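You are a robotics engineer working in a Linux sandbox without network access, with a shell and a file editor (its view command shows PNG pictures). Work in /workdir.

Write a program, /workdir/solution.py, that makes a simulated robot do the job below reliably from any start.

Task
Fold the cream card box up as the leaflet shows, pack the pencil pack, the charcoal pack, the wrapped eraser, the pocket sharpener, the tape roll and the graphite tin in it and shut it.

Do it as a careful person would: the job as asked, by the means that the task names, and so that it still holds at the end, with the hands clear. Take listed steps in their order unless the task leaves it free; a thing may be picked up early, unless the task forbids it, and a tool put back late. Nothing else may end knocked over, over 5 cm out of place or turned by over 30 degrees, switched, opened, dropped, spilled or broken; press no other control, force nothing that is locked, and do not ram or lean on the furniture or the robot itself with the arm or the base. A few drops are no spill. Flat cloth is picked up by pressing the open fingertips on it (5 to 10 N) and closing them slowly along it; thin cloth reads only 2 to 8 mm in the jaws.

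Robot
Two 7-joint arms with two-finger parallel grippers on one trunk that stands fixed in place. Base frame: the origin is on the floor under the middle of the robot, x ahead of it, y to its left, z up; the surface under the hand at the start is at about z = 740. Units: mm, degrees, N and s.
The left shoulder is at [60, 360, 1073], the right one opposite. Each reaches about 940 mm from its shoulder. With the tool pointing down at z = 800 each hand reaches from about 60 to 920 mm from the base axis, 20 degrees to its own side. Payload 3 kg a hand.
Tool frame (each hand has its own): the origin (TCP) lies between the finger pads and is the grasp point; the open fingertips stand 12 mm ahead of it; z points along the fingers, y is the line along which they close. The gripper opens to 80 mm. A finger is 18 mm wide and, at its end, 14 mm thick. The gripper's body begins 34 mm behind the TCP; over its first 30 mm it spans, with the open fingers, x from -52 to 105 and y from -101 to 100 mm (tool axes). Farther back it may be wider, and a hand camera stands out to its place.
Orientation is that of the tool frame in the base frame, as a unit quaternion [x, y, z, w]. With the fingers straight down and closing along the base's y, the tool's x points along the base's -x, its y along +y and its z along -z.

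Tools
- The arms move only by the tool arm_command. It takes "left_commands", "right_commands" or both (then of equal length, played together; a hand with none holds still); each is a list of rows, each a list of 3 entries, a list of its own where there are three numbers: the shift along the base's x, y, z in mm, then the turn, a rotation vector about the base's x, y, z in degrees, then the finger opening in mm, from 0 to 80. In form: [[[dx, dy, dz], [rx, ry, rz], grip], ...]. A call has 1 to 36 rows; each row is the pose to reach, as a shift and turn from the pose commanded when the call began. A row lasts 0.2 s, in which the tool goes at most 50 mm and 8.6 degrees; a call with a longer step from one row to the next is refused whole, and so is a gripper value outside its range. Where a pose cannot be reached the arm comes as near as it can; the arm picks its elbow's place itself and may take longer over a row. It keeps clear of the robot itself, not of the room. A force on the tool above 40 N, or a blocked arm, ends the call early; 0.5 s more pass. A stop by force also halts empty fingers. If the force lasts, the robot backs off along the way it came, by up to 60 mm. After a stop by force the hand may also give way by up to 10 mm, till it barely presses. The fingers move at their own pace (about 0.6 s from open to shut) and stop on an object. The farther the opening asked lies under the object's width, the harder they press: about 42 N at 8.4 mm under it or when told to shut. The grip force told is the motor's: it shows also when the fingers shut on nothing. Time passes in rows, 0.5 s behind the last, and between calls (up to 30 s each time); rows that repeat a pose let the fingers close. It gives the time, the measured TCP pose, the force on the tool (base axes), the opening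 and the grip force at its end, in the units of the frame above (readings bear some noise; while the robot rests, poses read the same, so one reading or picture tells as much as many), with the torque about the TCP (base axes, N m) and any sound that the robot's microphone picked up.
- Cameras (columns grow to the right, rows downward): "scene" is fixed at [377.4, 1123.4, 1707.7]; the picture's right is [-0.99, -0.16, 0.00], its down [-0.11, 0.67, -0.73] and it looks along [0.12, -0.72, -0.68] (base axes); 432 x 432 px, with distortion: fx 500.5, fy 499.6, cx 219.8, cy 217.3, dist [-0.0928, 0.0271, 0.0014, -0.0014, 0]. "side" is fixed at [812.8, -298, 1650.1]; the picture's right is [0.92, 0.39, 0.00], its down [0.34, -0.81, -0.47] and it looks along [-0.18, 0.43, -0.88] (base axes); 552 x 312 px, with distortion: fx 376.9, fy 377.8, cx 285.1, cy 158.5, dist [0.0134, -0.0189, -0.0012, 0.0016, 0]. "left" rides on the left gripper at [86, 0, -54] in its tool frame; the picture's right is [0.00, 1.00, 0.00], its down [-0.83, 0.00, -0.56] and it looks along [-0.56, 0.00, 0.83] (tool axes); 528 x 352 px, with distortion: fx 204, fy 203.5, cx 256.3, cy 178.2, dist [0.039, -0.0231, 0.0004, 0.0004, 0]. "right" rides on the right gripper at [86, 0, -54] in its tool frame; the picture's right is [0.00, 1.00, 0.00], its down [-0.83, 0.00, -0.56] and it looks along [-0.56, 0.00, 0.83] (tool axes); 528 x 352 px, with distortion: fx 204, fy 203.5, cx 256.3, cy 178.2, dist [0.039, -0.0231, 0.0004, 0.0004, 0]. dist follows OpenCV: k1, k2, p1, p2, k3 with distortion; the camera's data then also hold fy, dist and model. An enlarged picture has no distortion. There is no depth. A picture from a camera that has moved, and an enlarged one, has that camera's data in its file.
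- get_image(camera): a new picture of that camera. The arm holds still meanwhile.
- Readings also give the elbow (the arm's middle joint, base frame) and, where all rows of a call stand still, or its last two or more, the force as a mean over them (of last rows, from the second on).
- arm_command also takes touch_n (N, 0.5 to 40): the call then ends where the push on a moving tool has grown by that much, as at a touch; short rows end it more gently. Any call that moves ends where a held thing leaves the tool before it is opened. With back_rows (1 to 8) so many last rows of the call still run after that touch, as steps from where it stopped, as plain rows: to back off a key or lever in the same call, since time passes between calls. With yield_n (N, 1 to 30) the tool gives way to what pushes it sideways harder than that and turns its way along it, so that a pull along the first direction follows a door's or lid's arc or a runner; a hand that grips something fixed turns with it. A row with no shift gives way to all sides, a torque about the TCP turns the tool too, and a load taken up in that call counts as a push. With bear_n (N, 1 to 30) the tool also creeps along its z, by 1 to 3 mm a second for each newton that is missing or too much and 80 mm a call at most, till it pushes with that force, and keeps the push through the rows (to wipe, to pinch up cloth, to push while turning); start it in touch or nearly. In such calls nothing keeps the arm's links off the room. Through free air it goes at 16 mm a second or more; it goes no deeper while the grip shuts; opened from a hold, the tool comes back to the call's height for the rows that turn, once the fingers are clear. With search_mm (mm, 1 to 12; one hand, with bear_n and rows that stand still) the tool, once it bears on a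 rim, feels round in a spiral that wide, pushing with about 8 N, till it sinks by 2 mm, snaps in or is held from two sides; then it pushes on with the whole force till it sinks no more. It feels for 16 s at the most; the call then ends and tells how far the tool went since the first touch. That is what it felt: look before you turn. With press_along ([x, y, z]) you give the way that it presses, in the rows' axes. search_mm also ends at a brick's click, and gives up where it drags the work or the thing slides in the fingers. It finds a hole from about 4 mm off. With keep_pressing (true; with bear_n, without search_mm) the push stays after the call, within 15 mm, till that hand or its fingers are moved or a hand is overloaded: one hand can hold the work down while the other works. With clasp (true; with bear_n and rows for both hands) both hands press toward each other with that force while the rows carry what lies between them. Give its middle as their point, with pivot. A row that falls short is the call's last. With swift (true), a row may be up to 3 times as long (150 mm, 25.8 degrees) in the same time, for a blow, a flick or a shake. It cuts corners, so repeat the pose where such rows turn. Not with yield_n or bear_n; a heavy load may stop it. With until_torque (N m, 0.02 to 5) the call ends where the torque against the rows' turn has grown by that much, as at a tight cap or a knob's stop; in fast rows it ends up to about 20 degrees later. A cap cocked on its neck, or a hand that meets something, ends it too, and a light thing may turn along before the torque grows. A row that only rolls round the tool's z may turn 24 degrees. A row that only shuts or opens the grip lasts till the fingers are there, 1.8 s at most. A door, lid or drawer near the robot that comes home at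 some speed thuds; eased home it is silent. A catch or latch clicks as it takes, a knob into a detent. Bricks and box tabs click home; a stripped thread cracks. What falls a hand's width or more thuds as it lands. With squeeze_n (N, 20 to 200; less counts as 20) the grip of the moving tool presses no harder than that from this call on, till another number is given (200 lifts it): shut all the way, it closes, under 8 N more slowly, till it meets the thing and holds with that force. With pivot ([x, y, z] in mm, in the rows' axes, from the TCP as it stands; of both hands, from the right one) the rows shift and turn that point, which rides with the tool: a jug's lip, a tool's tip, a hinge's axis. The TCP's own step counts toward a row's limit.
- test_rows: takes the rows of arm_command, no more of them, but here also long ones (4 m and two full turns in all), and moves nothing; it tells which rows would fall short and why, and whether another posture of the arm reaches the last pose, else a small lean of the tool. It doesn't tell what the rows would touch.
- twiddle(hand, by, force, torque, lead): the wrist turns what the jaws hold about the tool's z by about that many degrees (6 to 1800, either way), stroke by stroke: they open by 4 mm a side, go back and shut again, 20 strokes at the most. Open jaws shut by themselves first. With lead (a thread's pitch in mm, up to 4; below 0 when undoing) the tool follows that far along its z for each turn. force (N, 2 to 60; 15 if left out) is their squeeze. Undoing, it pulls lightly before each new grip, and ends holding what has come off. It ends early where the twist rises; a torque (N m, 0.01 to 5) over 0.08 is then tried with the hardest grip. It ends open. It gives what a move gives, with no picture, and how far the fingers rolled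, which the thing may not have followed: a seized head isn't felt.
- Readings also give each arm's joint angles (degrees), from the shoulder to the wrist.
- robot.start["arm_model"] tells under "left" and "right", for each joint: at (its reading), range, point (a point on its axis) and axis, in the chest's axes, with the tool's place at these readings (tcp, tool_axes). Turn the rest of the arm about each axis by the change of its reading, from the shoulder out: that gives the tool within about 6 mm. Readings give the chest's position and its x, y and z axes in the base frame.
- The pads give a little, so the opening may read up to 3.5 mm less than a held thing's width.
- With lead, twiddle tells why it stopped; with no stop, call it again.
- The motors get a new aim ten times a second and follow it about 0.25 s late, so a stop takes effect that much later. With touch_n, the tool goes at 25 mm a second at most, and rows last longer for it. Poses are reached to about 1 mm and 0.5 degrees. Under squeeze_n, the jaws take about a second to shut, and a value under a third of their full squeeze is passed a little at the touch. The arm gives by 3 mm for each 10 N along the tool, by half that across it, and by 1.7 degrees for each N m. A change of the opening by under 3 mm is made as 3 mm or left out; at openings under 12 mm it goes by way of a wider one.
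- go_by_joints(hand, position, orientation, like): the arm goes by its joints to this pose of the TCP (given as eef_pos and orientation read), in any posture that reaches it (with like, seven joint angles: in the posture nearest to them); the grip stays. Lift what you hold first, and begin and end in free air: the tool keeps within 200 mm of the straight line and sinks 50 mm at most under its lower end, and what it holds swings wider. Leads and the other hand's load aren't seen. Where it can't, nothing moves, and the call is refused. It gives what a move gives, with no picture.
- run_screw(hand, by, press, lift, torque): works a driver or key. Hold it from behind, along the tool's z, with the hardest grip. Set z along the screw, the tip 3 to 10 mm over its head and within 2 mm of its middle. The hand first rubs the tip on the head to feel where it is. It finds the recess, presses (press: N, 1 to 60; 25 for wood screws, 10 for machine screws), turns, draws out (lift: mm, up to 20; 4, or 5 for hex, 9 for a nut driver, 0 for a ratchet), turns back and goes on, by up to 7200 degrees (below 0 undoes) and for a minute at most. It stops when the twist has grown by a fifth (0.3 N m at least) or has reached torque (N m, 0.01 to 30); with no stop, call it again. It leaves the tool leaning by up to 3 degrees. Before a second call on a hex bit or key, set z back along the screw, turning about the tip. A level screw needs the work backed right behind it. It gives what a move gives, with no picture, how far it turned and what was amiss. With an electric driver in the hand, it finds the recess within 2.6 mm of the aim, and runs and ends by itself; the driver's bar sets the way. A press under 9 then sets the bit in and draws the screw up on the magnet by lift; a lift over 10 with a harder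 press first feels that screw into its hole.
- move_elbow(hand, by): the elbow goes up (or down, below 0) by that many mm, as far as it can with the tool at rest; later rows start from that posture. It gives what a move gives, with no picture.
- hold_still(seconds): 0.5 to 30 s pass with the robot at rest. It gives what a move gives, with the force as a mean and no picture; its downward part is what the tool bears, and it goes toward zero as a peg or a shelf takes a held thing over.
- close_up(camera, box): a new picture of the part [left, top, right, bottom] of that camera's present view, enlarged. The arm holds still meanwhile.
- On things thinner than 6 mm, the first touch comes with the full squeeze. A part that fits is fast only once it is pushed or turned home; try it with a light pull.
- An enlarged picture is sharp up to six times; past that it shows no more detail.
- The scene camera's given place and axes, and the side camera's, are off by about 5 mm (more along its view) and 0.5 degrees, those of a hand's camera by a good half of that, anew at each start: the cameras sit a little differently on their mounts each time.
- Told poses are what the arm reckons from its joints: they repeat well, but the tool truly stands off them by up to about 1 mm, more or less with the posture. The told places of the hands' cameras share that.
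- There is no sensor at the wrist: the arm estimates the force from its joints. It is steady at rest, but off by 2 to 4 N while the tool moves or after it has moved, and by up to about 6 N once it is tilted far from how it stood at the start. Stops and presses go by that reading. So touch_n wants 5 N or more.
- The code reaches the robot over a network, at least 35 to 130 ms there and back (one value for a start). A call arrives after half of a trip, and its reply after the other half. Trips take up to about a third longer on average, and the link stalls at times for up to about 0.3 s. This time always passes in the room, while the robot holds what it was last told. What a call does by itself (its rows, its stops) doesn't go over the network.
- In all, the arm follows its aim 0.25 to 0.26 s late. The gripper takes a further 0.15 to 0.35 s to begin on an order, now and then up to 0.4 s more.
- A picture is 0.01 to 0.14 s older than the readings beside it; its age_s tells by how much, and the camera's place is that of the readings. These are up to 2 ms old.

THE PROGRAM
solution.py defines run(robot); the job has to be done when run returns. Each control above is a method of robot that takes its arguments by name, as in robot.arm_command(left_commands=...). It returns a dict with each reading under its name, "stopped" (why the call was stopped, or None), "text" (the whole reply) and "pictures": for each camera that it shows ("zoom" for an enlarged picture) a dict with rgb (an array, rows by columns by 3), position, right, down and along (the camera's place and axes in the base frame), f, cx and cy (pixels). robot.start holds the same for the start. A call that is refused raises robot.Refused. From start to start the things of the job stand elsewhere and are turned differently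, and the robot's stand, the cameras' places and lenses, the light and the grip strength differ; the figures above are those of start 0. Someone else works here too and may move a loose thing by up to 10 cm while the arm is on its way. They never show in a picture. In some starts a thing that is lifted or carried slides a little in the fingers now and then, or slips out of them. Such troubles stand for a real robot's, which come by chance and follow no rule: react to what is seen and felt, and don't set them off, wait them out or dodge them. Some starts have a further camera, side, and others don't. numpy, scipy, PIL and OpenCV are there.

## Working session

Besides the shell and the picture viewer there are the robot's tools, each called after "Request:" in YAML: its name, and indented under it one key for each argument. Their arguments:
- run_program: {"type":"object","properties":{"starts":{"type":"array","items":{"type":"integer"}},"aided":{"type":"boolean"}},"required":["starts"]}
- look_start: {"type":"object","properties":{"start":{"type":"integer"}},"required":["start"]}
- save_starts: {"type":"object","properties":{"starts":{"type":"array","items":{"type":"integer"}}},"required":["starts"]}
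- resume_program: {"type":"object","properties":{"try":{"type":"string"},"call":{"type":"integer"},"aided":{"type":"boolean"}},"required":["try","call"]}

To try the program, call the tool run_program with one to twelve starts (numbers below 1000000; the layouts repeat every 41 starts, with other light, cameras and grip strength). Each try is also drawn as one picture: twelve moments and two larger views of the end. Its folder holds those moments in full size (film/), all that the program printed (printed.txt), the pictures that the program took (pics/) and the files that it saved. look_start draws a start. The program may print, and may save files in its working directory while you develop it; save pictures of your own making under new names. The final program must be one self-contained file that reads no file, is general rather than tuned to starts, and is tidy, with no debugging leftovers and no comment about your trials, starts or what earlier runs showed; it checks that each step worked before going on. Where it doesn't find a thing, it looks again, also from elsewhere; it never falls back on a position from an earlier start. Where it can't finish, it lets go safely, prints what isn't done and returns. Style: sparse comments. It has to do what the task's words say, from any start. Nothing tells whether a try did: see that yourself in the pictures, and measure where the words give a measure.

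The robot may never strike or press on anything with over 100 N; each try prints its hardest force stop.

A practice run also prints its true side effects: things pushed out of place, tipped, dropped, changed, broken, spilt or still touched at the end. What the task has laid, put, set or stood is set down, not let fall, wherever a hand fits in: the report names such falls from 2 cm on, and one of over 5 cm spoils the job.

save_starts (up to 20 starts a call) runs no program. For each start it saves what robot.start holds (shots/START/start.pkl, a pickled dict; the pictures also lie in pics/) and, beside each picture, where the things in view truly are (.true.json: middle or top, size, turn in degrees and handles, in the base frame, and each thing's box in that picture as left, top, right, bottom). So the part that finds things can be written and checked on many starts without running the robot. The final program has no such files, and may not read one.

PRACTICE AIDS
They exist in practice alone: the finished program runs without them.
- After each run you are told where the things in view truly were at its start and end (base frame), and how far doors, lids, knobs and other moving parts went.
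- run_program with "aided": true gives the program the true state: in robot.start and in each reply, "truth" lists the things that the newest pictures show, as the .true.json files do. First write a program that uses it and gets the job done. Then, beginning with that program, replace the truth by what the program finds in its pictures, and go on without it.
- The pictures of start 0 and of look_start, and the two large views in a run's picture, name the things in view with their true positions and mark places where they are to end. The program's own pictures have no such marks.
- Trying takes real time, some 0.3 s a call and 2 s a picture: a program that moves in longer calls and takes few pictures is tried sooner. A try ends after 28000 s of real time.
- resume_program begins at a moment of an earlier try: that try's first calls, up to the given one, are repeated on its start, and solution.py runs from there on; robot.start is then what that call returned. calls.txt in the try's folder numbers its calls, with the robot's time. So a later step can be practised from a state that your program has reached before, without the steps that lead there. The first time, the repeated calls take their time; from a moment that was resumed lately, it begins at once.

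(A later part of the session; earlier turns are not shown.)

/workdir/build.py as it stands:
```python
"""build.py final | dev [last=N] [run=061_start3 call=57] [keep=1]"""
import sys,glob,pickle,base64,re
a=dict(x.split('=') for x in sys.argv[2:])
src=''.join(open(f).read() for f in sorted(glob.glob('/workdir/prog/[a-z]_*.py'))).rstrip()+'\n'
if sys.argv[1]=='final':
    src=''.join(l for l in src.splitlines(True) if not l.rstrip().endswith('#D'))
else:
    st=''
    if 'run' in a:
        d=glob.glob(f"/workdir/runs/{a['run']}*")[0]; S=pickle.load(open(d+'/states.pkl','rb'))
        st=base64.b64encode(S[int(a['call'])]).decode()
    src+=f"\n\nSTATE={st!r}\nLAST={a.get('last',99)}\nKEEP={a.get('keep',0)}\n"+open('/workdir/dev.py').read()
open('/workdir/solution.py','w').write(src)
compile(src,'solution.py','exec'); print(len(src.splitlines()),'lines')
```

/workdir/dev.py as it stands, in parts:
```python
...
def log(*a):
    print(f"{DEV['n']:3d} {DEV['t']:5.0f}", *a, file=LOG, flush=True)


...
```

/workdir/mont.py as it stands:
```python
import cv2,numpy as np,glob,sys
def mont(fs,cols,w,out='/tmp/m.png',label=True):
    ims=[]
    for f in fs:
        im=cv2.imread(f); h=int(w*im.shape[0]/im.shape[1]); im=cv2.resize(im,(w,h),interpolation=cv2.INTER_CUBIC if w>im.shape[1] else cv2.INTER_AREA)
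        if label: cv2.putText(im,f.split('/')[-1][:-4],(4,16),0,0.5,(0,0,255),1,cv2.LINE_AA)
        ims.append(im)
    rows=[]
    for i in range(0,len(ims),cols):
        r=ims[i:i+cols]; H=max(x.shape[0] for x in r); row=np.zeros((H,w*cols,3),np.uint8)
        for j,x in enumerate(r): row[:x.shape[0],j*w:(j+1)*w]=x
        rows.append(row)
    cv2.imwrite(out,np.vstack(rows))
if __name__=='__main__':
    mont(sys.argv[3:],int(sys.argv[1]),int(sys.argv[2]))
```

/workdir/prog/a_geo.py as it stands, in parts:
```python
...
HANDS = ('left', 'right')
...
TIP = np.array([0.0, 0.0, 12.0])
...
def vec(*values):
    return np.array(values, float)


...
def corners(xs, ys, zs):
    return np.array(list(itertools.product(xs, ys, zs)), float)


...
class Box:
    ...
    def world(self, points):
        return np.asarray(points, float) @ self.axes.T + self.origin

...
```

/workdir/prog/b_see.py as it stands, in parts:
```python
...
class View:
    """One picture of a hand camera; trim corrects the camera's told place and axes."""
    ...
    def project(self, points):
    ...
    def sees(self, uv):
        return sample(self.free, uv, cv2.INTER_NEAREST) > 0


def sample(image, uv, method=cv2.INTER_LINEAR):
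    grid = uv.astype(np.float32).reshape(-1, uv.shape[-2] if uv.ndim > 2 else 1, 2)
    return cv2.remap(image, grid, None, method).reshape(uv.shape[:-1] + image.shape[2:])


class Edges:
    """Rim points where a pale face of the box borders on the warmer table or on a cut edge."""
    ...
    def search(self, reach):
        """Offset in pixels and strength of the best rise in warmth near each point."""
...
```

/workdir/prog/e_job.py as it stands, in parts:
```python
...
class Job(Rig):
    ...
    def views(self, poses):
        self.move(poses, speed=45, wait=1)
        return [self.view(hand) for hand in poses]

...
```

Request:
run_program:
  starts: [10,16,25,34]
  aided: true

```text
start 10: the program ran to its end; ended at 20 s after 12 calls; force stops 0; side effects: none; picture: runs/058_start10/film.png
truly, at the start (base frame, mm): cream card box middle [423.0, 220.0, 741.0], turned 16.0 degrees; pencil pack middle [544.0, -135.0, 753.0], turned 10.0 degrees; cream card box inside top [422.0, 222.0, 743.0], turned 16.0 degrees; charcoal pack middle [545.0, -198.0, 753.0], turned 10.0 degrees; wrapped eraser middle [519.0, -265.0, 753.0], turned 10.0 degrees; pocket sharpener middle [613.0, -248.0, 755.0], turned 10.0 degrees; tape roll middle [531.0, -328.0, 754.0], turned 10.0 degrees; graphite tin middle [625.0, -311.0, 754.0], turned 10.0 degrees; goods tray middle [561.0, -229.0, 746.0], turned 10.0 degrees; cream card box right front ear middle [572.0, 157.0, 741.0], turned to -0.0 degrees (shut 90.0, open 0.0); cream card box inner wall middle [466.0, 73.0, 741.0], turned to -0.0 degrees (shut 90.0, open 0.0); cream card box wall top middle [459.0, 98.0, 741.0], turned to -0.0 degrees (shut 90.0, open 0.0); cream card box front wall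 middle [451.0, 124.0, 741.0], turned to -0.0 degrees (shut 90.0, open 0.0); cream card box right side middle [543.0, 255.0, 741.0], turned to 0.0 degrees (shut 90.0, open 0.0); box leaflet middle [894.0, 239.0, 873.0], turned -86.0 degrees; cream card box right back ear middle [514.0, 351.0, 741.0], turned to 0.0 degrees (shut 90.0, open 0.0)
truly, at the end (base frame, mm): cream card box middle [423.0, 220.0, 741.0], turned 16.0 degrees; pencil pack middle [544.0, -135.0, 753.0], turned 10.0 degrees; cream card box inside top [422.0, 222.0, 743.0], turned 16.0 degrees; charcoal pack middle [545.0, -198.0, 753.0], turned 10.0 degrees; wrapped eraser middle [519.0, -265.0, 753.0], turned 10.0 degrees; pocket sharpener middle [613.0, -248.0, 755.0], turned 10.0 degrees; tape roll middle [531.0, -328.0, 754.0], turned 10.0 degrees; graphite tin middle [625.0, -311.0, 754.0], turned 10.0 degrees; cream card box front wall middle [451.0, 124.0, 741.0], turned to -0.0 degrees (shut 90.0, open 0.0); cream card box lid middle [368.0, 407.0, 741.0], turned to -0.0 degrees (shut 90.0, open 0.0); cream card box wall top middle [459.0, 98.0, 741.0], turned to -0.0 degrees (shut 90.0, open 0.0); cream card box inner wall middle [466.0, 73.0, 741.0], turned to -0.0 degrees (shut 90.0, open 0.0); cream card box right lid wing middle [477.0, 443.0, 741.0], turned to 0.0 degrees (shut 90.0, open 0.0); cream card box left front ear middle [332.0, 87.0, 741.0], turned to -0.0 degrees (shut 90.0, open 0.0); cream card box lid flap middle [342.0, 494.0, 741.0], turned to 0.0 degrees (shut 90.0, open 0.0); cream card box back wall middle [394.0, 316.0, 741.0], turned to -0.0 degrees (shut 90.0, open 0.0)
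truly, parts that move: cream card box right front ear turns from 90 (shut) to 0 (open) degrees: -0 at the start, -0 to -0 on the way, -0 at the end; cream card box inner wall turns from 90 (shut) to 0 (open) degrees: -0 at the start, -0 to -0 on the way, -0 at the end; cream card box wall top turns from 90 (shut) to 0 (open) degrees: -0 at the start, -0 to -0 on the way, -0 at the end; cream card box front wall turns from 90 (shut) to 0 (open) degrees: -0 at the start, -0 to -0 on the way, -0 at the end; cream card box right side turns from 90 (shut) to 0 (open) degrees: 0 at the start, 0 to 0 on the way, 0 at the end; cream card box right back ear turns from 90 (shut) to 0 (open) degrees: 0 at the start, 0 to 0 on the way, 0 at the end; cream card box back wall turns from 90 (shut) to 0 (open) degrees: -0 at the start, -0 to -0 on the way, -0 at the end; cream card box right lid wing turns from 90 (shut) to 0 (open) degrees: 0 at the start, 0 to 0 on the way, 0 at the end

start 16: the program ran to its end; ended at 20 s after 12 calls; force stops 0; side effects: none; picture: runs/058_start16/film.png
truly, at the start (base frame, mm): cream card box middle [649.0, 295.0, 741.0], turned -163.0 degrees; pencil pack middle [515.0, -85.0, 753.0], turned 8.0 degrees; cream card box inside top [650.0, 293.0, 743.0], turned -163.0 degrees; charcoal pack middle [513.0, -147.0, 753.0], turned 8.0 degrees; wrapped eraser middle [483.0, -213.0, 753.0], turned 8.0 degrees; pocket sharpener middle [578.0, -200.0, 755.0], turned 8.0 degrees; tape roll middle [491.0, -276.0, 754.0], turned 8.0 degrees; graphite tin middle [587.0, -264.0, 754.0], turned 8.0 degrees; cream card box right back ear middle [559.0, 163.0, 741.0], turned to 0.0 degrees (shut 90.0, open 0.0); cream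 card box right side middle [529.0, 258.0, 741.0], turned to 0.0 degrees (shut 90.0, open 0.0); cream card box right lid wing middle [598.0, 71.0, 741.0], turned to 0.0 degrees (shut 90.0, open 0.0); cream card box back wall middle [679.0, 199.0, 741.0], turned to -0.0 degrees (shut 90.0, open 0.0); goods tray middle [527.0, -179.0, 746.0], turned 8.0 degrees; cream card box lid middle [707.0, 108.0, 741.0], turned to 0.0 degrees (shut 90.0, open 0.0); cream card box right front ear middle [499.0, 356.0, 741.0], turned to -0.0 degrees (shut 90.0, open 0.0); cream card box lid flap middle [734.0, 22.0, 741.0], turned to 0.0 degrees (shut 90.0, open 0.0)
truly, at the end (base frame, mm): cream card box middle [649.0, 295.0, 741.0], turned -163.0 degrees; pencil pack middle [515.0, -85.0, 753.0], turned 8.0 degrees; cream card box inside top [650.0, 293.0, 743.0], turned -163.0 degrees; charcoal pack middle [513.0, -147.0, 753.0], turned 8.0 degrees; wrapped eraser middle [483.0, -213.0, 753.0], turned 8.0 degrees; pocket sharpener middle [578.0, -200.0, 755.0], turned 8.0 degrees; tape roll middle [491.0, -276.0, 754.0], turned 8.0 degrees; graphite tin middle [587.0, -264.0, 754.0], turned 8.0 degrees; cream card box right lid wing middle [598.0, 71.0, 741.0], turned to 0.0 degrees (shut 90.0, open 0.0); cream card box wall top middle [611.0, 416.0, 741.0], turned to -0.0 degrees (shut 90.0, open 0.0); cream card box front wall middle [619.0, 391.0, 741.0], turned to -0.0 degrees (shut 90.0, open 0.0); cream card box inner wall middle [604.0, 442.0, 741.0], turned to -0.0 degrees (shut 90.0, open 0.0); cream card box right back ear middle [559.0, 163.0, 741.0], turned to 0.0 degrees (shut 90.0, open 0.0); cream card box lid middle [707.0, 108.0, 741.0], turned to 0.0 degrees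 (shut 90.0, open 0.0); cream card box right front ear middle [499.0, 356.0, 741.0], turned to -0.0 degrees (shut 90.0, open 0.0); cream card box left front ear middle [738.0, 430.0, 741.0], turned to -0.0 degrees (shut 90.0, open 0.0)
truly, parts that move: cream card box right back ear turns from 90 (shut) to 0 (open) degrees: 0 at the start, 0 to 0 on the way, 0 at the end; cream card box right side turns from 90 (shut) to 0 (open) degrees: 0 at the start, 0 to 0 on the way, 0 at the end; cream card box right lid wing turns from 90 (shut) to 0 (open) degrees: 0 at the start, 0 to 0 on the way, 0 at the end; cream card box back wall turns from 90 (shut) to 0 (open) degrees: -0 at the start, -0 to -0 on the way, -0 at the end; cream card box lid turns from 90 (shut) to 0 (open) degrees: 0 at the start, 0 to 0 on the way, 0 at the end; cream card box right front ear turns from 90 (shut) to 0 (open) degrees: -0 at the start, -0 to -0 on the way, -0 at the end; cream card box lid flap turns from 90 (shut) to 0 (open) degrees: 0 at the start, 0 to 0 on the way, 0 at the end; cream card box front wall turns from 90 (shut) to 0 (open) degrees: -0 at the start, -0 to -0 on the way, -0 at the end

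start 25: the program ran to its end; ended at 19 s after 12 calls; force stops 0; side effects: none; picture: runs/058_start25/film.png
truly, at the start (base frame, mm): cream card box middle [605.0, 115.0, 741.0], turned 45.0 degrees; pencil pack middle [596.0, -247.0, 753.0], turned 84.0 degrees; cream card box inside top [604.0, 116.0, 743.0], turned 45.0 degrees; charcoal pack middle [657.0, -264.0, 753.0], turned 84.0 degrees; wrapped eraser middle [713.0, -308.0, 753.0], turned 84.0 degrees; pocket sharpener middle [724.0, -213.0, 755.0], turned 84.0 degrees; tape roll middle [777.0, -315.0, 754.0], turned 84.0 degrees; graphite tin middle [788.0, -220.0, 754.0], turned 84.0 degrees; cream card box right side middle [693.0, 203.0, 741.0], turned to 0.0 degrees (shut 90.0, open 0.0); cream card box back wall middle [534.0, 185.0, 741.0], turned to -0.0 degrees (shut 90.0, open 0.0); cream card box right back ear middle [622.0, 273.0, 741.0], turned to 0.0 degrees (shut 90.0, open 0.0); cream card box front wall middle [676.0, 44.0, 741.0], turned to -0.0 degrees (shut 90.0, open 0.0); cream card box right front ear middle [766.0, 131.0, 741.0], turned to -0.0 degrees (shut 90.0, open 0.0); cream card box wall top middle [695.0, 25.0, 741.0], turned to -0.0 degrees (shut 90.0, open 0.0); cream card box right lid wing middle [545.0, 336.0, 741.0], turned to 0.0 degrees (shut 90.0, open 0.0); cream card box lid middle [467.0, 252.0, 741.0], turned to -0.0 degrees (shut 90.0, open 0.0)
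truly, at the end (base frame, mm): cream card box middle [605.0, 115.0, 741.0], turned 45.0 degrees; pencil pack middle [596.0, -247.0, 753.0], turned 84.0 degrees; cream card box inside top [604.0, 116.0, 743.0], turned 45.0 degrees; charcoal pack middle [657.0, -264.0, 753.0], turned 84.0 degrees; wrapped eraser middle [713.0, -308.0, 753.0], turned 84.0 degrees; pocket sharpener middle [724.0, -213.0, 755.0], turned 84.0 degrees; tape roll middle [777.0, -315.0, 754.0], turned 84.0 degrees; graphite tin middle [788.0, -220.0, 754.0], turned 84.0 degrees; cream card box left front ear middle [590.0, -46.0, 741.0], turned to -0.0 degrees (shut 90.0, open 0.0); cream card box right lid wing middle [545.0, 336.0, 741.0], turned to 0.0 degrees (shut 90.0, open 0.0); cream card box left side middle [517.0, 26.0, 741.0], turned to 0.0 degrees (shut 90.0, open 0.0); cream card box right back ear middle [622.0, 273.0, 741.0], turned to 0.0 degrees (shut 90.0, open 0.0); cream card box lid middle [467.0, 252.0, 741.0], turned to -0.0 degrees (shut 90.0, open 0.0); cream card box front wall middle [676.0, 44.0, 741.0], turned to -0.0 degrees (shut 90.0, open 0.0); cream card box wall top middle [695.0, 25.0, 741.0], turned to -0.0 degrees (shut 90.0, open 0.0); cream card box back wall middle [534.0, 185.0, 741.0], turned to -0.0 degrees (shut 90.0, open 0.0)
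truly, parts that move: cream card box right side turns from 90 (shut) to 0 (open) degrees: 0 at the start, 0 to 0 on the way, 0 at the end; cream card box back wall turns from 90 (shut) to 0 (open) degrees: -0 at the start, -0 to -0 on the way, -0 at the end; cream card box right back ear turns from 90 (shut) to 0 (open) degrees: 0 at the start, 0 to 0 on the way, 0 at the end; cream card box front wall turns from 90 (shut) to 0 (open) degrees: -0 at the start, -0 to -0 on the way, -0 at the end; cream card box right front ear turns from 90 (shut) to 0 (open) degrees: -0 at the start, -0 to -0 on the way, -0 at the end; cream card box wall top turns from 90 (shut) to 0 (open) degrees: -0 at the start, -0 to -0 on the way, -0 at the end; cream card box right lid wing turns from 90 (shut) to 0 (open) degrees: 0 at the start, 0 to 0 on the way, 0 at the end; cream card box lid turns from 90 (shut) to 0 (open) degrees: -0 at the start, -0 to -0 on the way, -0 at the end

start 34: the program ran to its end; ended at 20 s after 12 calls; force stops 0; side effects: none; picture: runs/058_start34/film.png
truly, at the start (base frame, mm): cream card box middle [479.0, -44.0, 741.0], turned 16.0 degrees; pencil pack middle [408.0, -387.0, 753.0], turned 110.0 degrees; cream card box inside top [479.0, -42.0, 743.0], turned 16.0 degrees; charcoal pack middle [469.0, -375.0, 753.0], turned 110.0 degrees; wrapped eraser middle [540.0, -391.0, 753.0], turned 110.0 degrees; pocket sharpener middle [507.0, -300.0, 755.0], turned 110.0 degrees; tape roll middle [600.0, -369.0, 754.0], turned 110.0 degrees; graphite tin middle [568.0, -279.0, 754.0], turned 110.0 degrees; cream card box front wall middle [507.0, -140.0, 741.0], turned to -0.0 degrees (shut 90.0, open 0.0); cream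 card box wall top middle [514.0, -166.0, 741.0], turned to -0.0 degrees (shut 90.0, open 0.0); cream card box back wall middle [451.0, 52.0, 741.0], turned to -0.0 degrees (shut 90.0, open 0.0); cream card box left side middle [359.0, -79.0, 741.0], turned to 0.0 degrees (shut 90.0, open 0.0); cream card box right side middle [599.0, -9.0, 741.0], turned to 0.0 degrees (shut 90.0, open 0.0); cream card box inner wall middle [522.0, -191.0, 741.0], turned to -0.0 degrees (shut 90.0, open 0.0); cream card box left front ear middle [387.0, -177.0, 741.0], turned to -0.0 degrees (shut 90.0, open 0.0); cream card box right front ear middle [628.0, -108.0, 741.0], turned to -0.0 degrees (shut 90.0, open 0.0)
truly, at the end (base frame, mm): cream card box middle [479.0, -44.0, 741.0], turned 16.0 degrees; pencil pack middle [408.0, -387.0, 753.0], turned 110.0 degrees; cream card box inside top [479.0, -42.0, 743.0], turned 16.0 degrees; charcoal pack middle [469.0, -375.0, 753.0], turned 110.0 degrees; wrapped eraser middle [540.0, -391.0, 753.0], turned 110.0 degrees; pocket sharpener middle [507.0, -300.0, 755.0], turned 110.0 degrees; tape roll middle [600.0, -369.0, 754.0], turned 110.0 degrees; graphite tin middle [568.0, -279.0, 754.0], turned 110.0 degrees; cream card box front wall middle [507.0, -140.0, 741.0], turned to -0.0 degrees (shut 90.0, open 0.0); cream card box wall top middle [514.0, -166.0, 741.0], turned to -0.0 degrees (shut 90.0, open 0.0); cream card box lid middle [425.0, 144.0, 741.0], turned to -0.0 degrees (shut 90.0, open 0.0); cream card box inner wall middle [522.0, -191.0, 741.0], turned to -0.0 degrees (shut 90.0, open 0.0); cream card box right lid wing middle [534.0, 178.0, 741.0], turned to 0.0 degrees (shut 90.0, open 0.0); cream card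 box left front ear middle [387.0, -177.0, 741.0], turned to -0.0 degrees (shut 90.0, open 0.0); cream card box lid flap middle [400.0, 231.0, 741.0], turned to 0.0 degrees (shut 90.0, open 0.0); cream card box back wall middle [451.0, 52.0, 741.0], turned to -0.0 degrees (shut 90.0, open 0.0)
truly, parts that move: cream card box front wall turns from 90 (shut) to 0 (open) degrees: -0 at the start, -0 to -0 on the way, -0 at the end; cream card box wall top turns from 90 (shut) to 0 (open) degrees: -0 at the start, -0 to -0 on the way, -0 at the end; cream card box back wall turns from 90 (shut) to 0 (open) degrees: -0 at the start, -0 to -0 on the way, -0 at the end; cream card box left side turns from 90 (shut) to 0 (open) degrees: 0 at the start, 0 to 0 on the way, 0 at the end; cream card box right side turns from 90 (shut) to 0 (open) degrees: 0 at the start, 0 to 0 on the way, 0 at the end; cream card box inner wall turns from 90 (shut) to 0 (open) degrees: -0 at the start, -0 to -0 on the way, -0 at the end; cream card box left front ear turns from 90 (shut) to 0 (open) degrees: -0 at the start, -0 to -0 on the way, -0 at the end; cream card box right front ear turns from 90 (shut) to 0 (open) degrees: -0 at the start, -0 to -0 on the way, -0 at the end
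```

```bash
cd /workdir; for d in runs/058*; do echo $d; cat $d/log.txt; done; ls runs/058_start10/pics; stat -c '%y %n' runs/058*/log.txt; python3 mont.py 4 480 runs/058_start10/pics/0{02,03,05,06,08,09,11,12}*.png runs/058_start34/pics/0{02,03,05,06,08,09,11,12}*.png
```

```text
runs/058_start10
  0     0 ===== 0 look round (real 0 cpu 1)
  6     4 found [423.  220.6  16.3]  (np.float64(421.3164155746742), np.int64(810)) box[-0.2 -0.6]-0.3/0 
 12    20 calibrated [422.7 219.8  16.5]  (np.float64(1415.6568574845046), np.int64(1972)) box[0.4 0.1]-0.5/0  {'left': array([ 0.3, -1.9, -0.2,  0.2,  0.1,  0.1]), 'right': array([-2.5,  2.2,  4.4,  0.3,  0.2,  0.3])}
 12    20 ===== END [422.7 219.8  16.5]  | box[0.4 0.1]-0.5/0  (real 31)
runs/058_start16
  0     0 ===== 0 look round (real 0 cpu 0)
  6     3 found [ 644.2  289.3 -162.6]  (np.float64(303.20672727823717), np.int64(995)) box[-6.3 -4. ]-0.4/0 
 12    20 calibrated [ 647.4  295.3 -162.7]  (np.float64(1537.7252221132158), np.int64(2048)) box[-1.4  0.8]-0.3/0  {'left': array([ 2. , -0.3,  6. ,  0.3, -0. , -0.1]), 'right': array([ 4.3,  1.7, -3.7,  0.1, -0.3, -0.3])}
 12    20 ===== END [ 647.4  295.3 -162.7]  | box[-1.4  0.8]-0.3/0  (real 33)
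runs/058_start25
  0     0 ===== 0 look round (real 0 cpu 1)
  6     4 found [603.9 113.8  45. ]  (np.float64(590.3379103280604), np.int64(1033)) box[1.7 0.1]-0.0/0 
 12    19 calibrated [605.7 113.9  45.4]  (np.float64(1386.5792016849457), np.int64(2144)) box[0.3 1.2]-0.4/0  {'left': array([-1.1, -1. ,  2.4,  0. , -0.2,  0.1]), 'right': array([-2.2,  3.8,  0.1,  0. , -0.1,  0.2])}
 12    19 ===== END [605.7 113.9  45.4]  | box[0.3 1.2]-0.4/0  (real 24)
runs/058_start34
  0     0 ===== 0 look round (real 0 cpu 1)
  6     4 found [481.1 -43.7  16.3]  (np.float64(475.7594043964374), np.int64(1001)) box[-2.1  0.3]-0.3/0 
 12    20 calibrated [479.8 -44.2  16.3]  (np.float64(1411.9326149808319), np.int64(2137)) box[-0.7  0.4]-0.3/0  {'left': array([-0.5, -0.1,  4.7, -0.2, -0. , -0. ]), 'right': array([-2.8, -1.2,  3. ,  0. , -0.3,  0.1])}
 12    20 ===== END [479.8 -44.2  16.3]  | box[-0.7  0.4]-0.3/0  (real 34)
000_left.json
000_left.png
000_right.json
000_right.png
000_scene.json
000_scene.png
000_side.json
000_side.png
002_left.json
002_left.png
003_right.json
003_right.png
005_left.json
005_left.png
006_right.json
006_right.png
009_left.json
009_left.png
010_right.json
010_right.png
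012_left.json
012_left.png
013_right.json
013_right.png
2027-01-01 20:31:23.908869545 +0000 runs/058_start10/log.txt
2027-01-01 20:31:26.911969763 +0000 runs/058_start16/log.txt
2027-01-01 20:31:17.428810160 +0000 runs/058_start25/log.txt
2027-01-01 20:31:27.217726722 +0000 runs/058_start34/log.txt[ WARN:0@0.041] global loadsave.cpp:275 findDecoder imread_('runs/058_start10/pics/008*.png'): can't open/read file: check file path/integrity
Traceback (most recent call last):
  File "/workdir/mont.py", line 15, in <module>
    mont(sys.argv[3:],int(sys.argv[1]),int(sys.argv[2]))
    ~~~~^^^^^^^^^^^^^^^^^^^^^^^^^^^^^^^^^^^^^^^^^^^^^^^^
  File "/workdir/mont.py", line 5, in mont
    im=cv2.imread(f); h=int(w*im.shape[0]/im.shape[1]); im=cv2.resize(im,(w,h),interpolation=cv2.INTER_CUBIC if w>im.shape[1] else cv2.INTER_AREA)
                              ^^^^^^^^
AttributeError: 'NoneType' object has no attribute 'shape'
```

View /tmp/m.png

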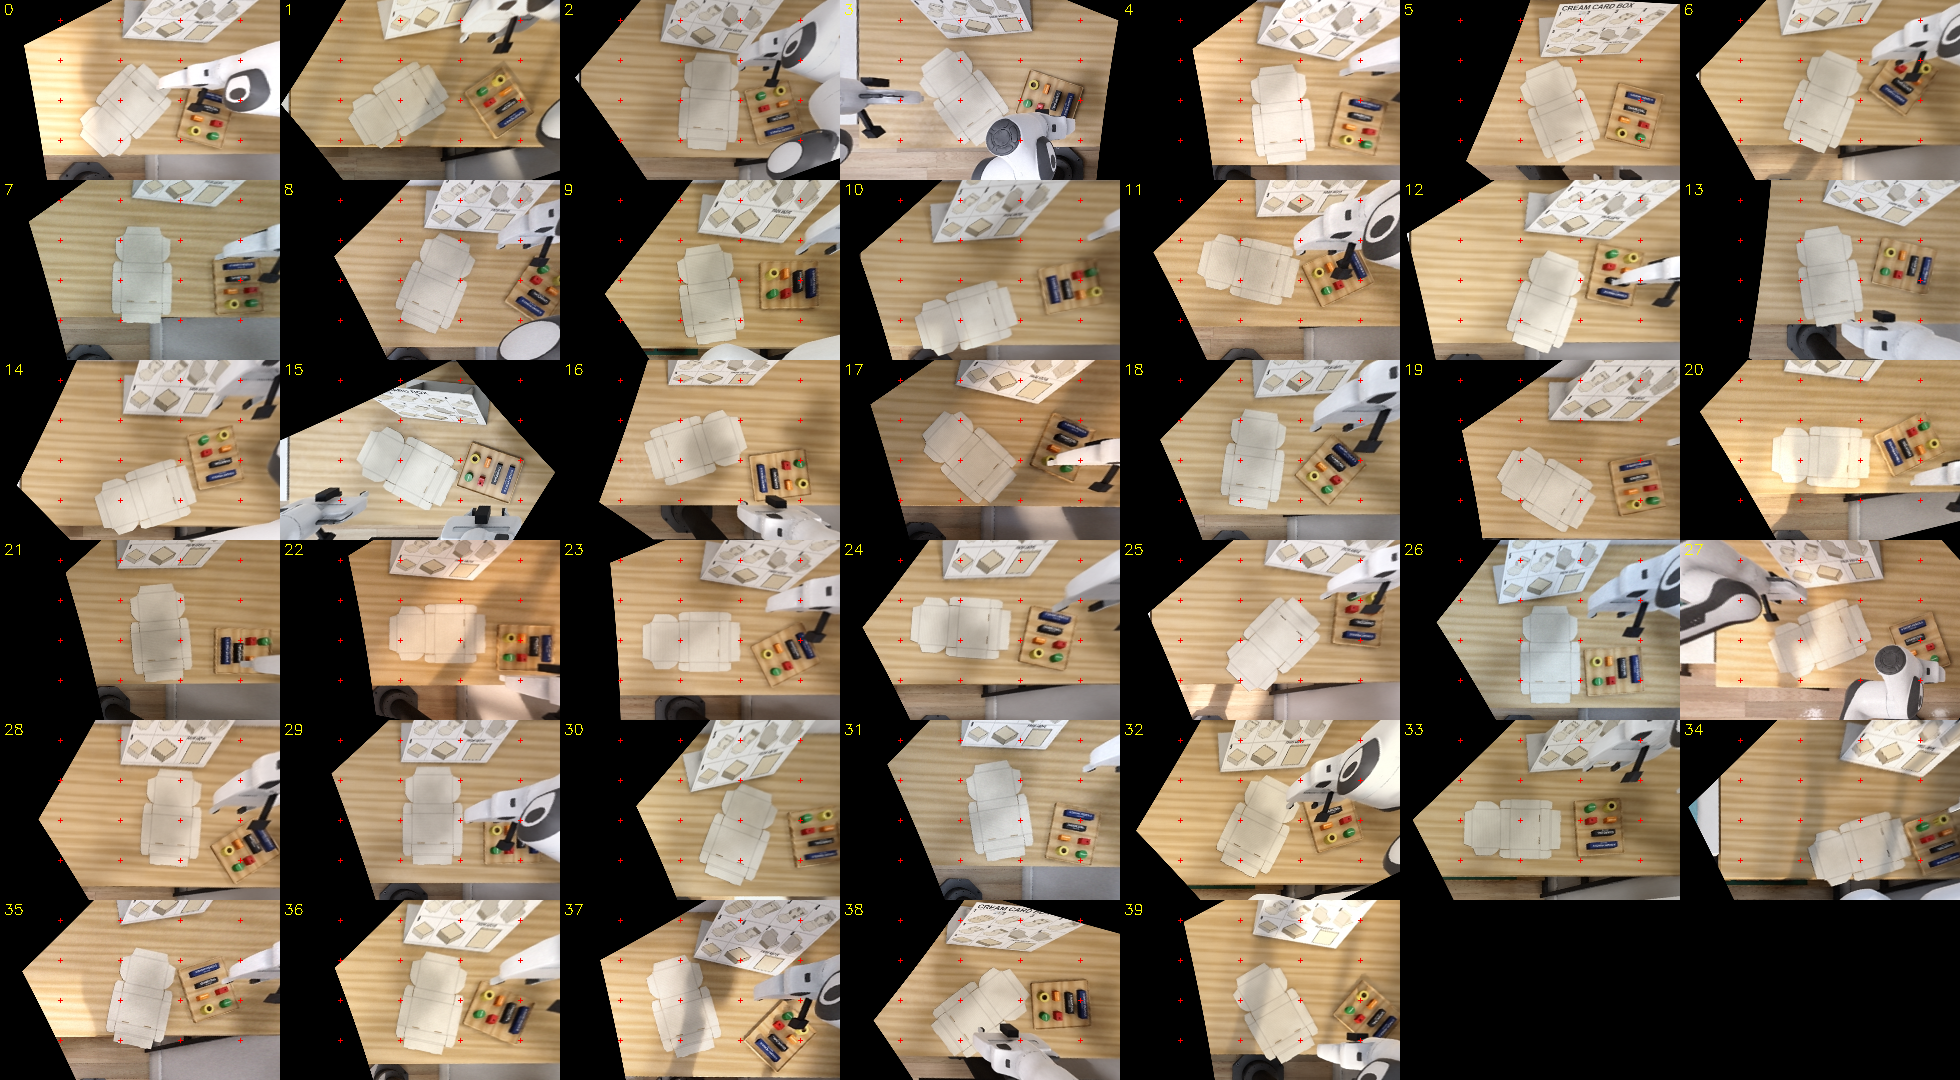

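```bash
cd /workdir && cat runs/058_start10/calls.txt; python3 mont.py 4 480 runs/058_start10/pics/0{02,03,05,06,09,10,12,13}*.png runs/058_start34/pics/0{02,03,05,06,09,10,12,13}*.png; ls runs/058_start34/pics/*.png
```

```text
1 1.8 s arm_command
2 1.9 s get_image
3 2.0 s get_image
4 3.8 s arm_command
5 3.9 s get_image
6 4.1 s get_image
7 15.9 s arm_command
8 16.0 s get_image
9 16.1 s get_image
10 19.8 s arm_command
11 19.9 s get_image
12 20.0 s get_image
runs/058_start34/pics/000_left.png
runs/058_start34/pics/000_right.png
runs/058_start34/pics/000_scene.png
runs/058_start34/pics/000_side.png
runs/058_start34/pics/002_left.png
runs/058_start34/pics/003_right.png
runs/058_start34/pics/005_left.png
runs/058_start34/pics/006_right.png
runs/058_start34/pics/009_left.png
runs/058_start34/pics/010_right.png
runs/058_start34/pics/012_left.png
runs/058_start34/pics/013_right.png
```

View /tmp/m.png

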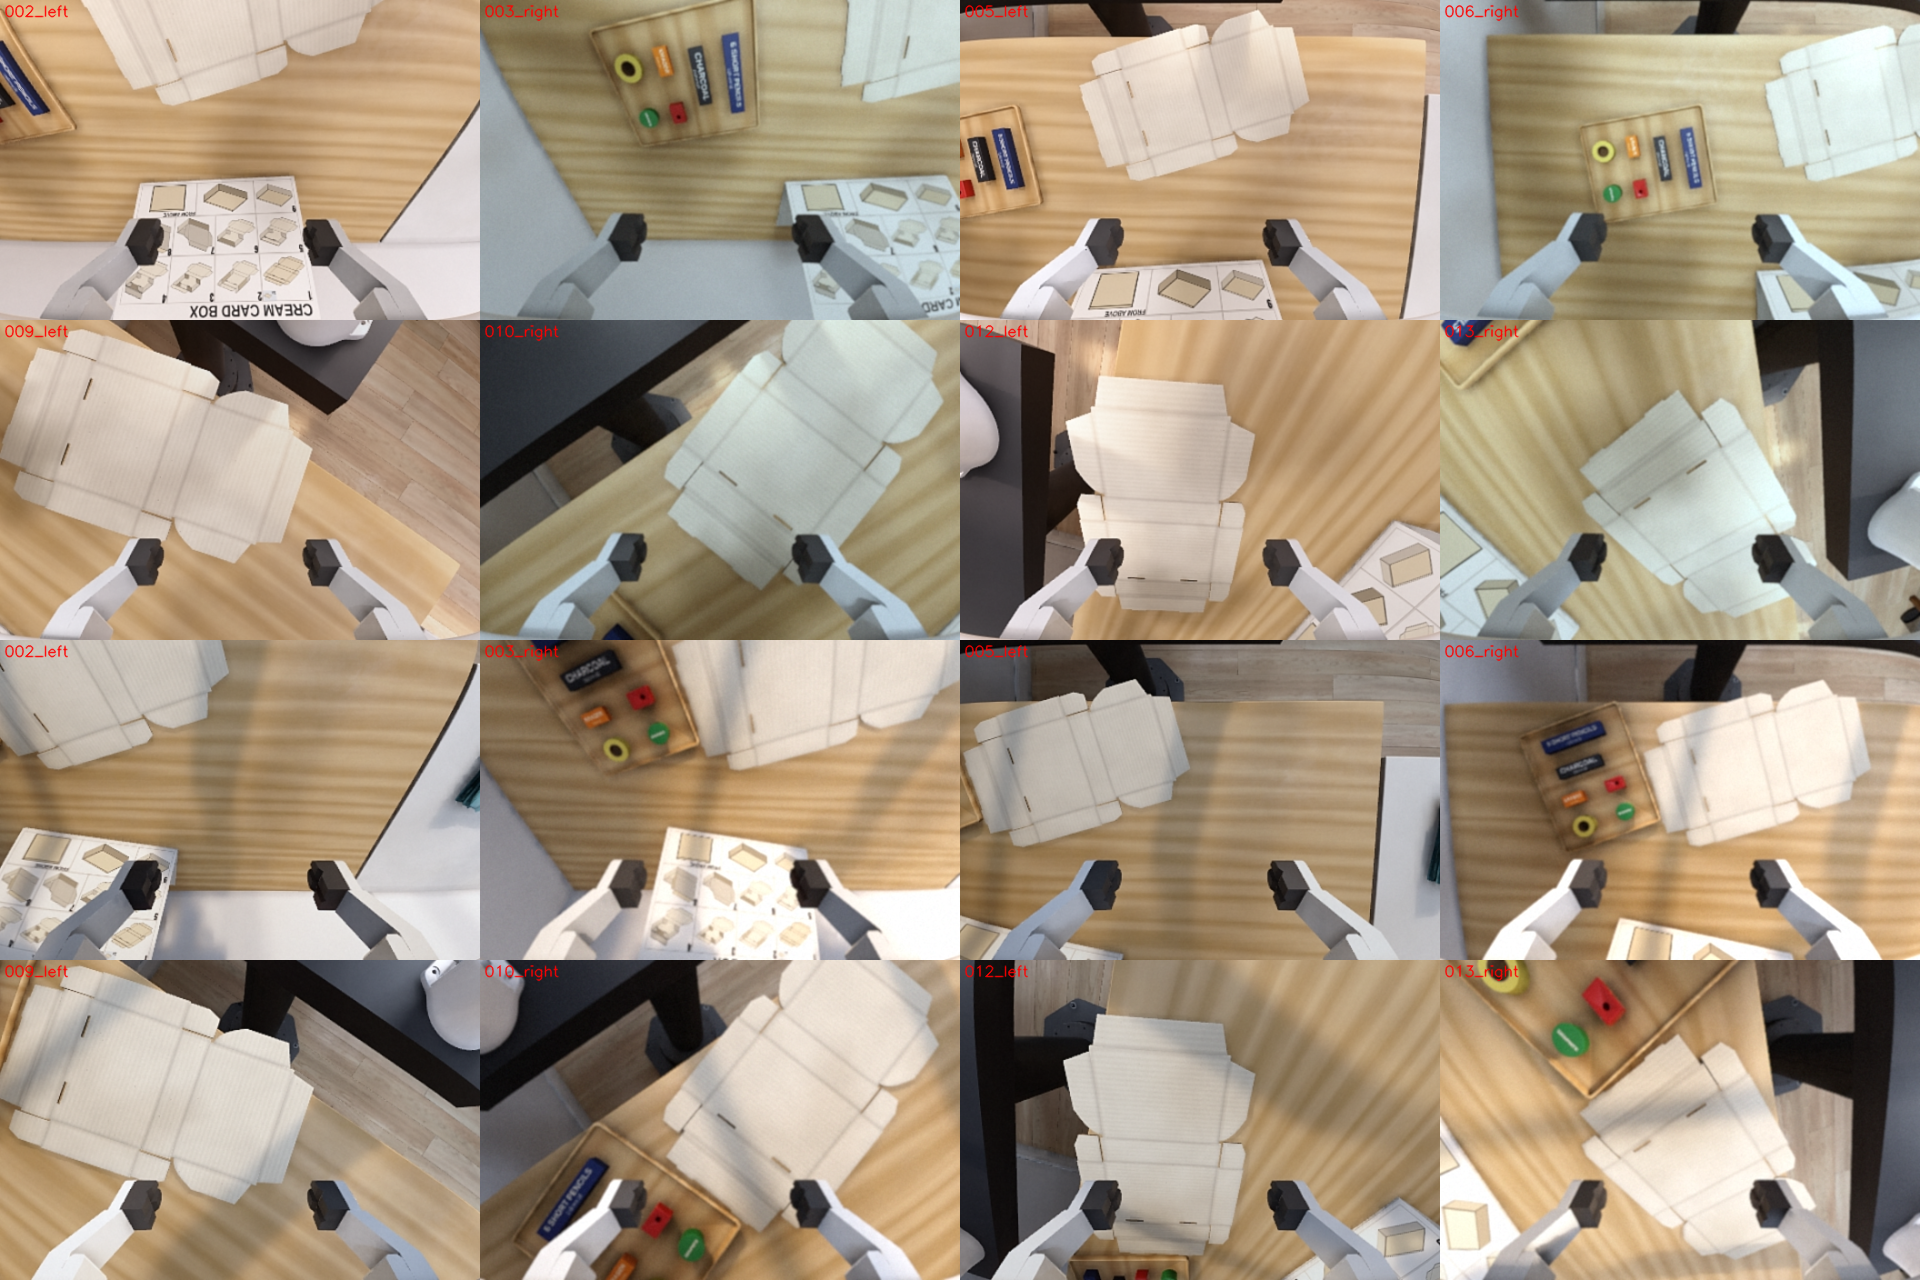

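```bash
cd /workdir
cat > ot.py <<'E'
import pickle,json,time,sys,glob,os
for f in sorted(glob.glob('/workdir/prog/[a-z]_*.py')): exec(''.join(l for l in open(f) if not l.rstrip().endswith('#D')))
np.set_printoptions(precision=1,suppress=True,linewidth=200)
def shot(s):
    st=pickle.load(open(f'/workdir/shots/{s}/start.pkl','rb')); T={}
    for f in glob.glob(f'/workdir/shots/{s}/pics/*.true.json'): T.update({t['name']:t for t in json.load(open(f))['things']})
    V=[]
    for h in HANDS:
        R=Rotation.from_quat(st[h+'_orientation']).as_matrix()
        V.append(View(st['pictures'][h],h,vec(*st[h+'_eef_pos'])+R@TIP,R,80,np.zeros(6)))
    t=T['cream card box']
    return st,T,V,Box((*t['centre'][:2],t['yaw']),740)
def rviews(run):
    d=glob.glob(f'/workdir/runs/{run}*')[0]; R=pickle.load(open(d+'/views.pkl','rb'))
    F=[f for f in sorted(glob.glob(d+'/pics/*.png'),key=lambda f:int(os.path.basename(f).split('_')[0])) if not os.path.basename(f).startswith('000') and f.endswith(('left.png','right.png'))]
    F=F[-len(R):] if len(F)>len(R) else F
    for r,f in zip(R,F):
        r['picture']['rgb']=cv2.imread(f)[...,::-1]; r['file']=f
        r['view']=View(r['picture'],r['hand'],r['tip'],r['rotation'],r['opening'],r['trim']); r['box']=Box(r['place'],740,r['folds'])
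    return R
def draw(box,v,k=2):
    im=cv2.resize((v.rgb-5).clip(0,255).astype(np.uint8)[...,::-1],None,fx=k,fy=k,interpolation=cv2.INTER_CUBIC)
    im[cv2.resize(v.free,None,fx=k,fy=k)==0]//=2
    e=Edges(box,v); o,s=e.search(2)
    for uv,a,b in zip(e.uv,o,s): cv2.circle(im,tuple((((uv+.5)*k-.5)*16).astype(int)),20,(0,160,0) if abs(a)<1.2 and b>.05 else (0,0,255),-1,cv2.LINE_AA,4)
    return im
def grid(ims,cols,out='/tmp/m.png'):
    ims=list(ims)+[ims[0]*0]*(-len(ims)%cols)
    cv2.imwrite(out,np.vstack([np.hstack(ims[i:i+cols]) for i in range(0,len(ims),cols)]))
E
cat > t_.py <<'E'
from ot import *
xs=np.arange(1150,150,-6.); ys=np.arange(850,-750,-6.)
G=corners(xs,ys,[740]).reshape(len(xs),len(ys),3)
ims=[]
for s in range(40):
    st,T,V,box=shot(s); W=[]
    for v in V:
        uv=v.project(G); seen=v.sees(uv); w=sample(v.warmth,uv)
        card=np.median(sample(v.warmth,v.project(box.world(corners(range(-90,91,20),range(-120,260,20),[2]))))[v.sees(v.project(box.world(corners(range(-90,91,20),range(-120,260,20),[2]))))]) 
        wood=np.percentile(w[seen],70)
        W.append(np.where(seen,(w-wood),np.nan))
    w=np.fmax(*W)
    im=cv2.applyColorMap(np.clip((np.nan_to_num(w)+.9)*220,0,255).astype(np.uint8),cv2.COLORMAP_JET); im[np.isnan(w)]=0
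    for x in (400,600,800,1000):
        for y in (-600,-300,0,300,600): cv2.drawMarker(im,(int((850-y)/6),int((1150-x)/6)),(255,255,255),cv2.MARKER_CROSS,5)
    cv2.putText(im,str(s),(3,160),0,.5,(255,255,255),1); ims.append(im)
grid(ims,7)
E
python3 t_.py 2>&1 | tail -3
```

```text
  return _methods._mean(a, axis=axis, dtype=dtype,
numpy/_core/_methods.py:144: RuntimeWarning: invalid value encountered in divide
  ret = ret.dtype.type(ret / rcount)
```

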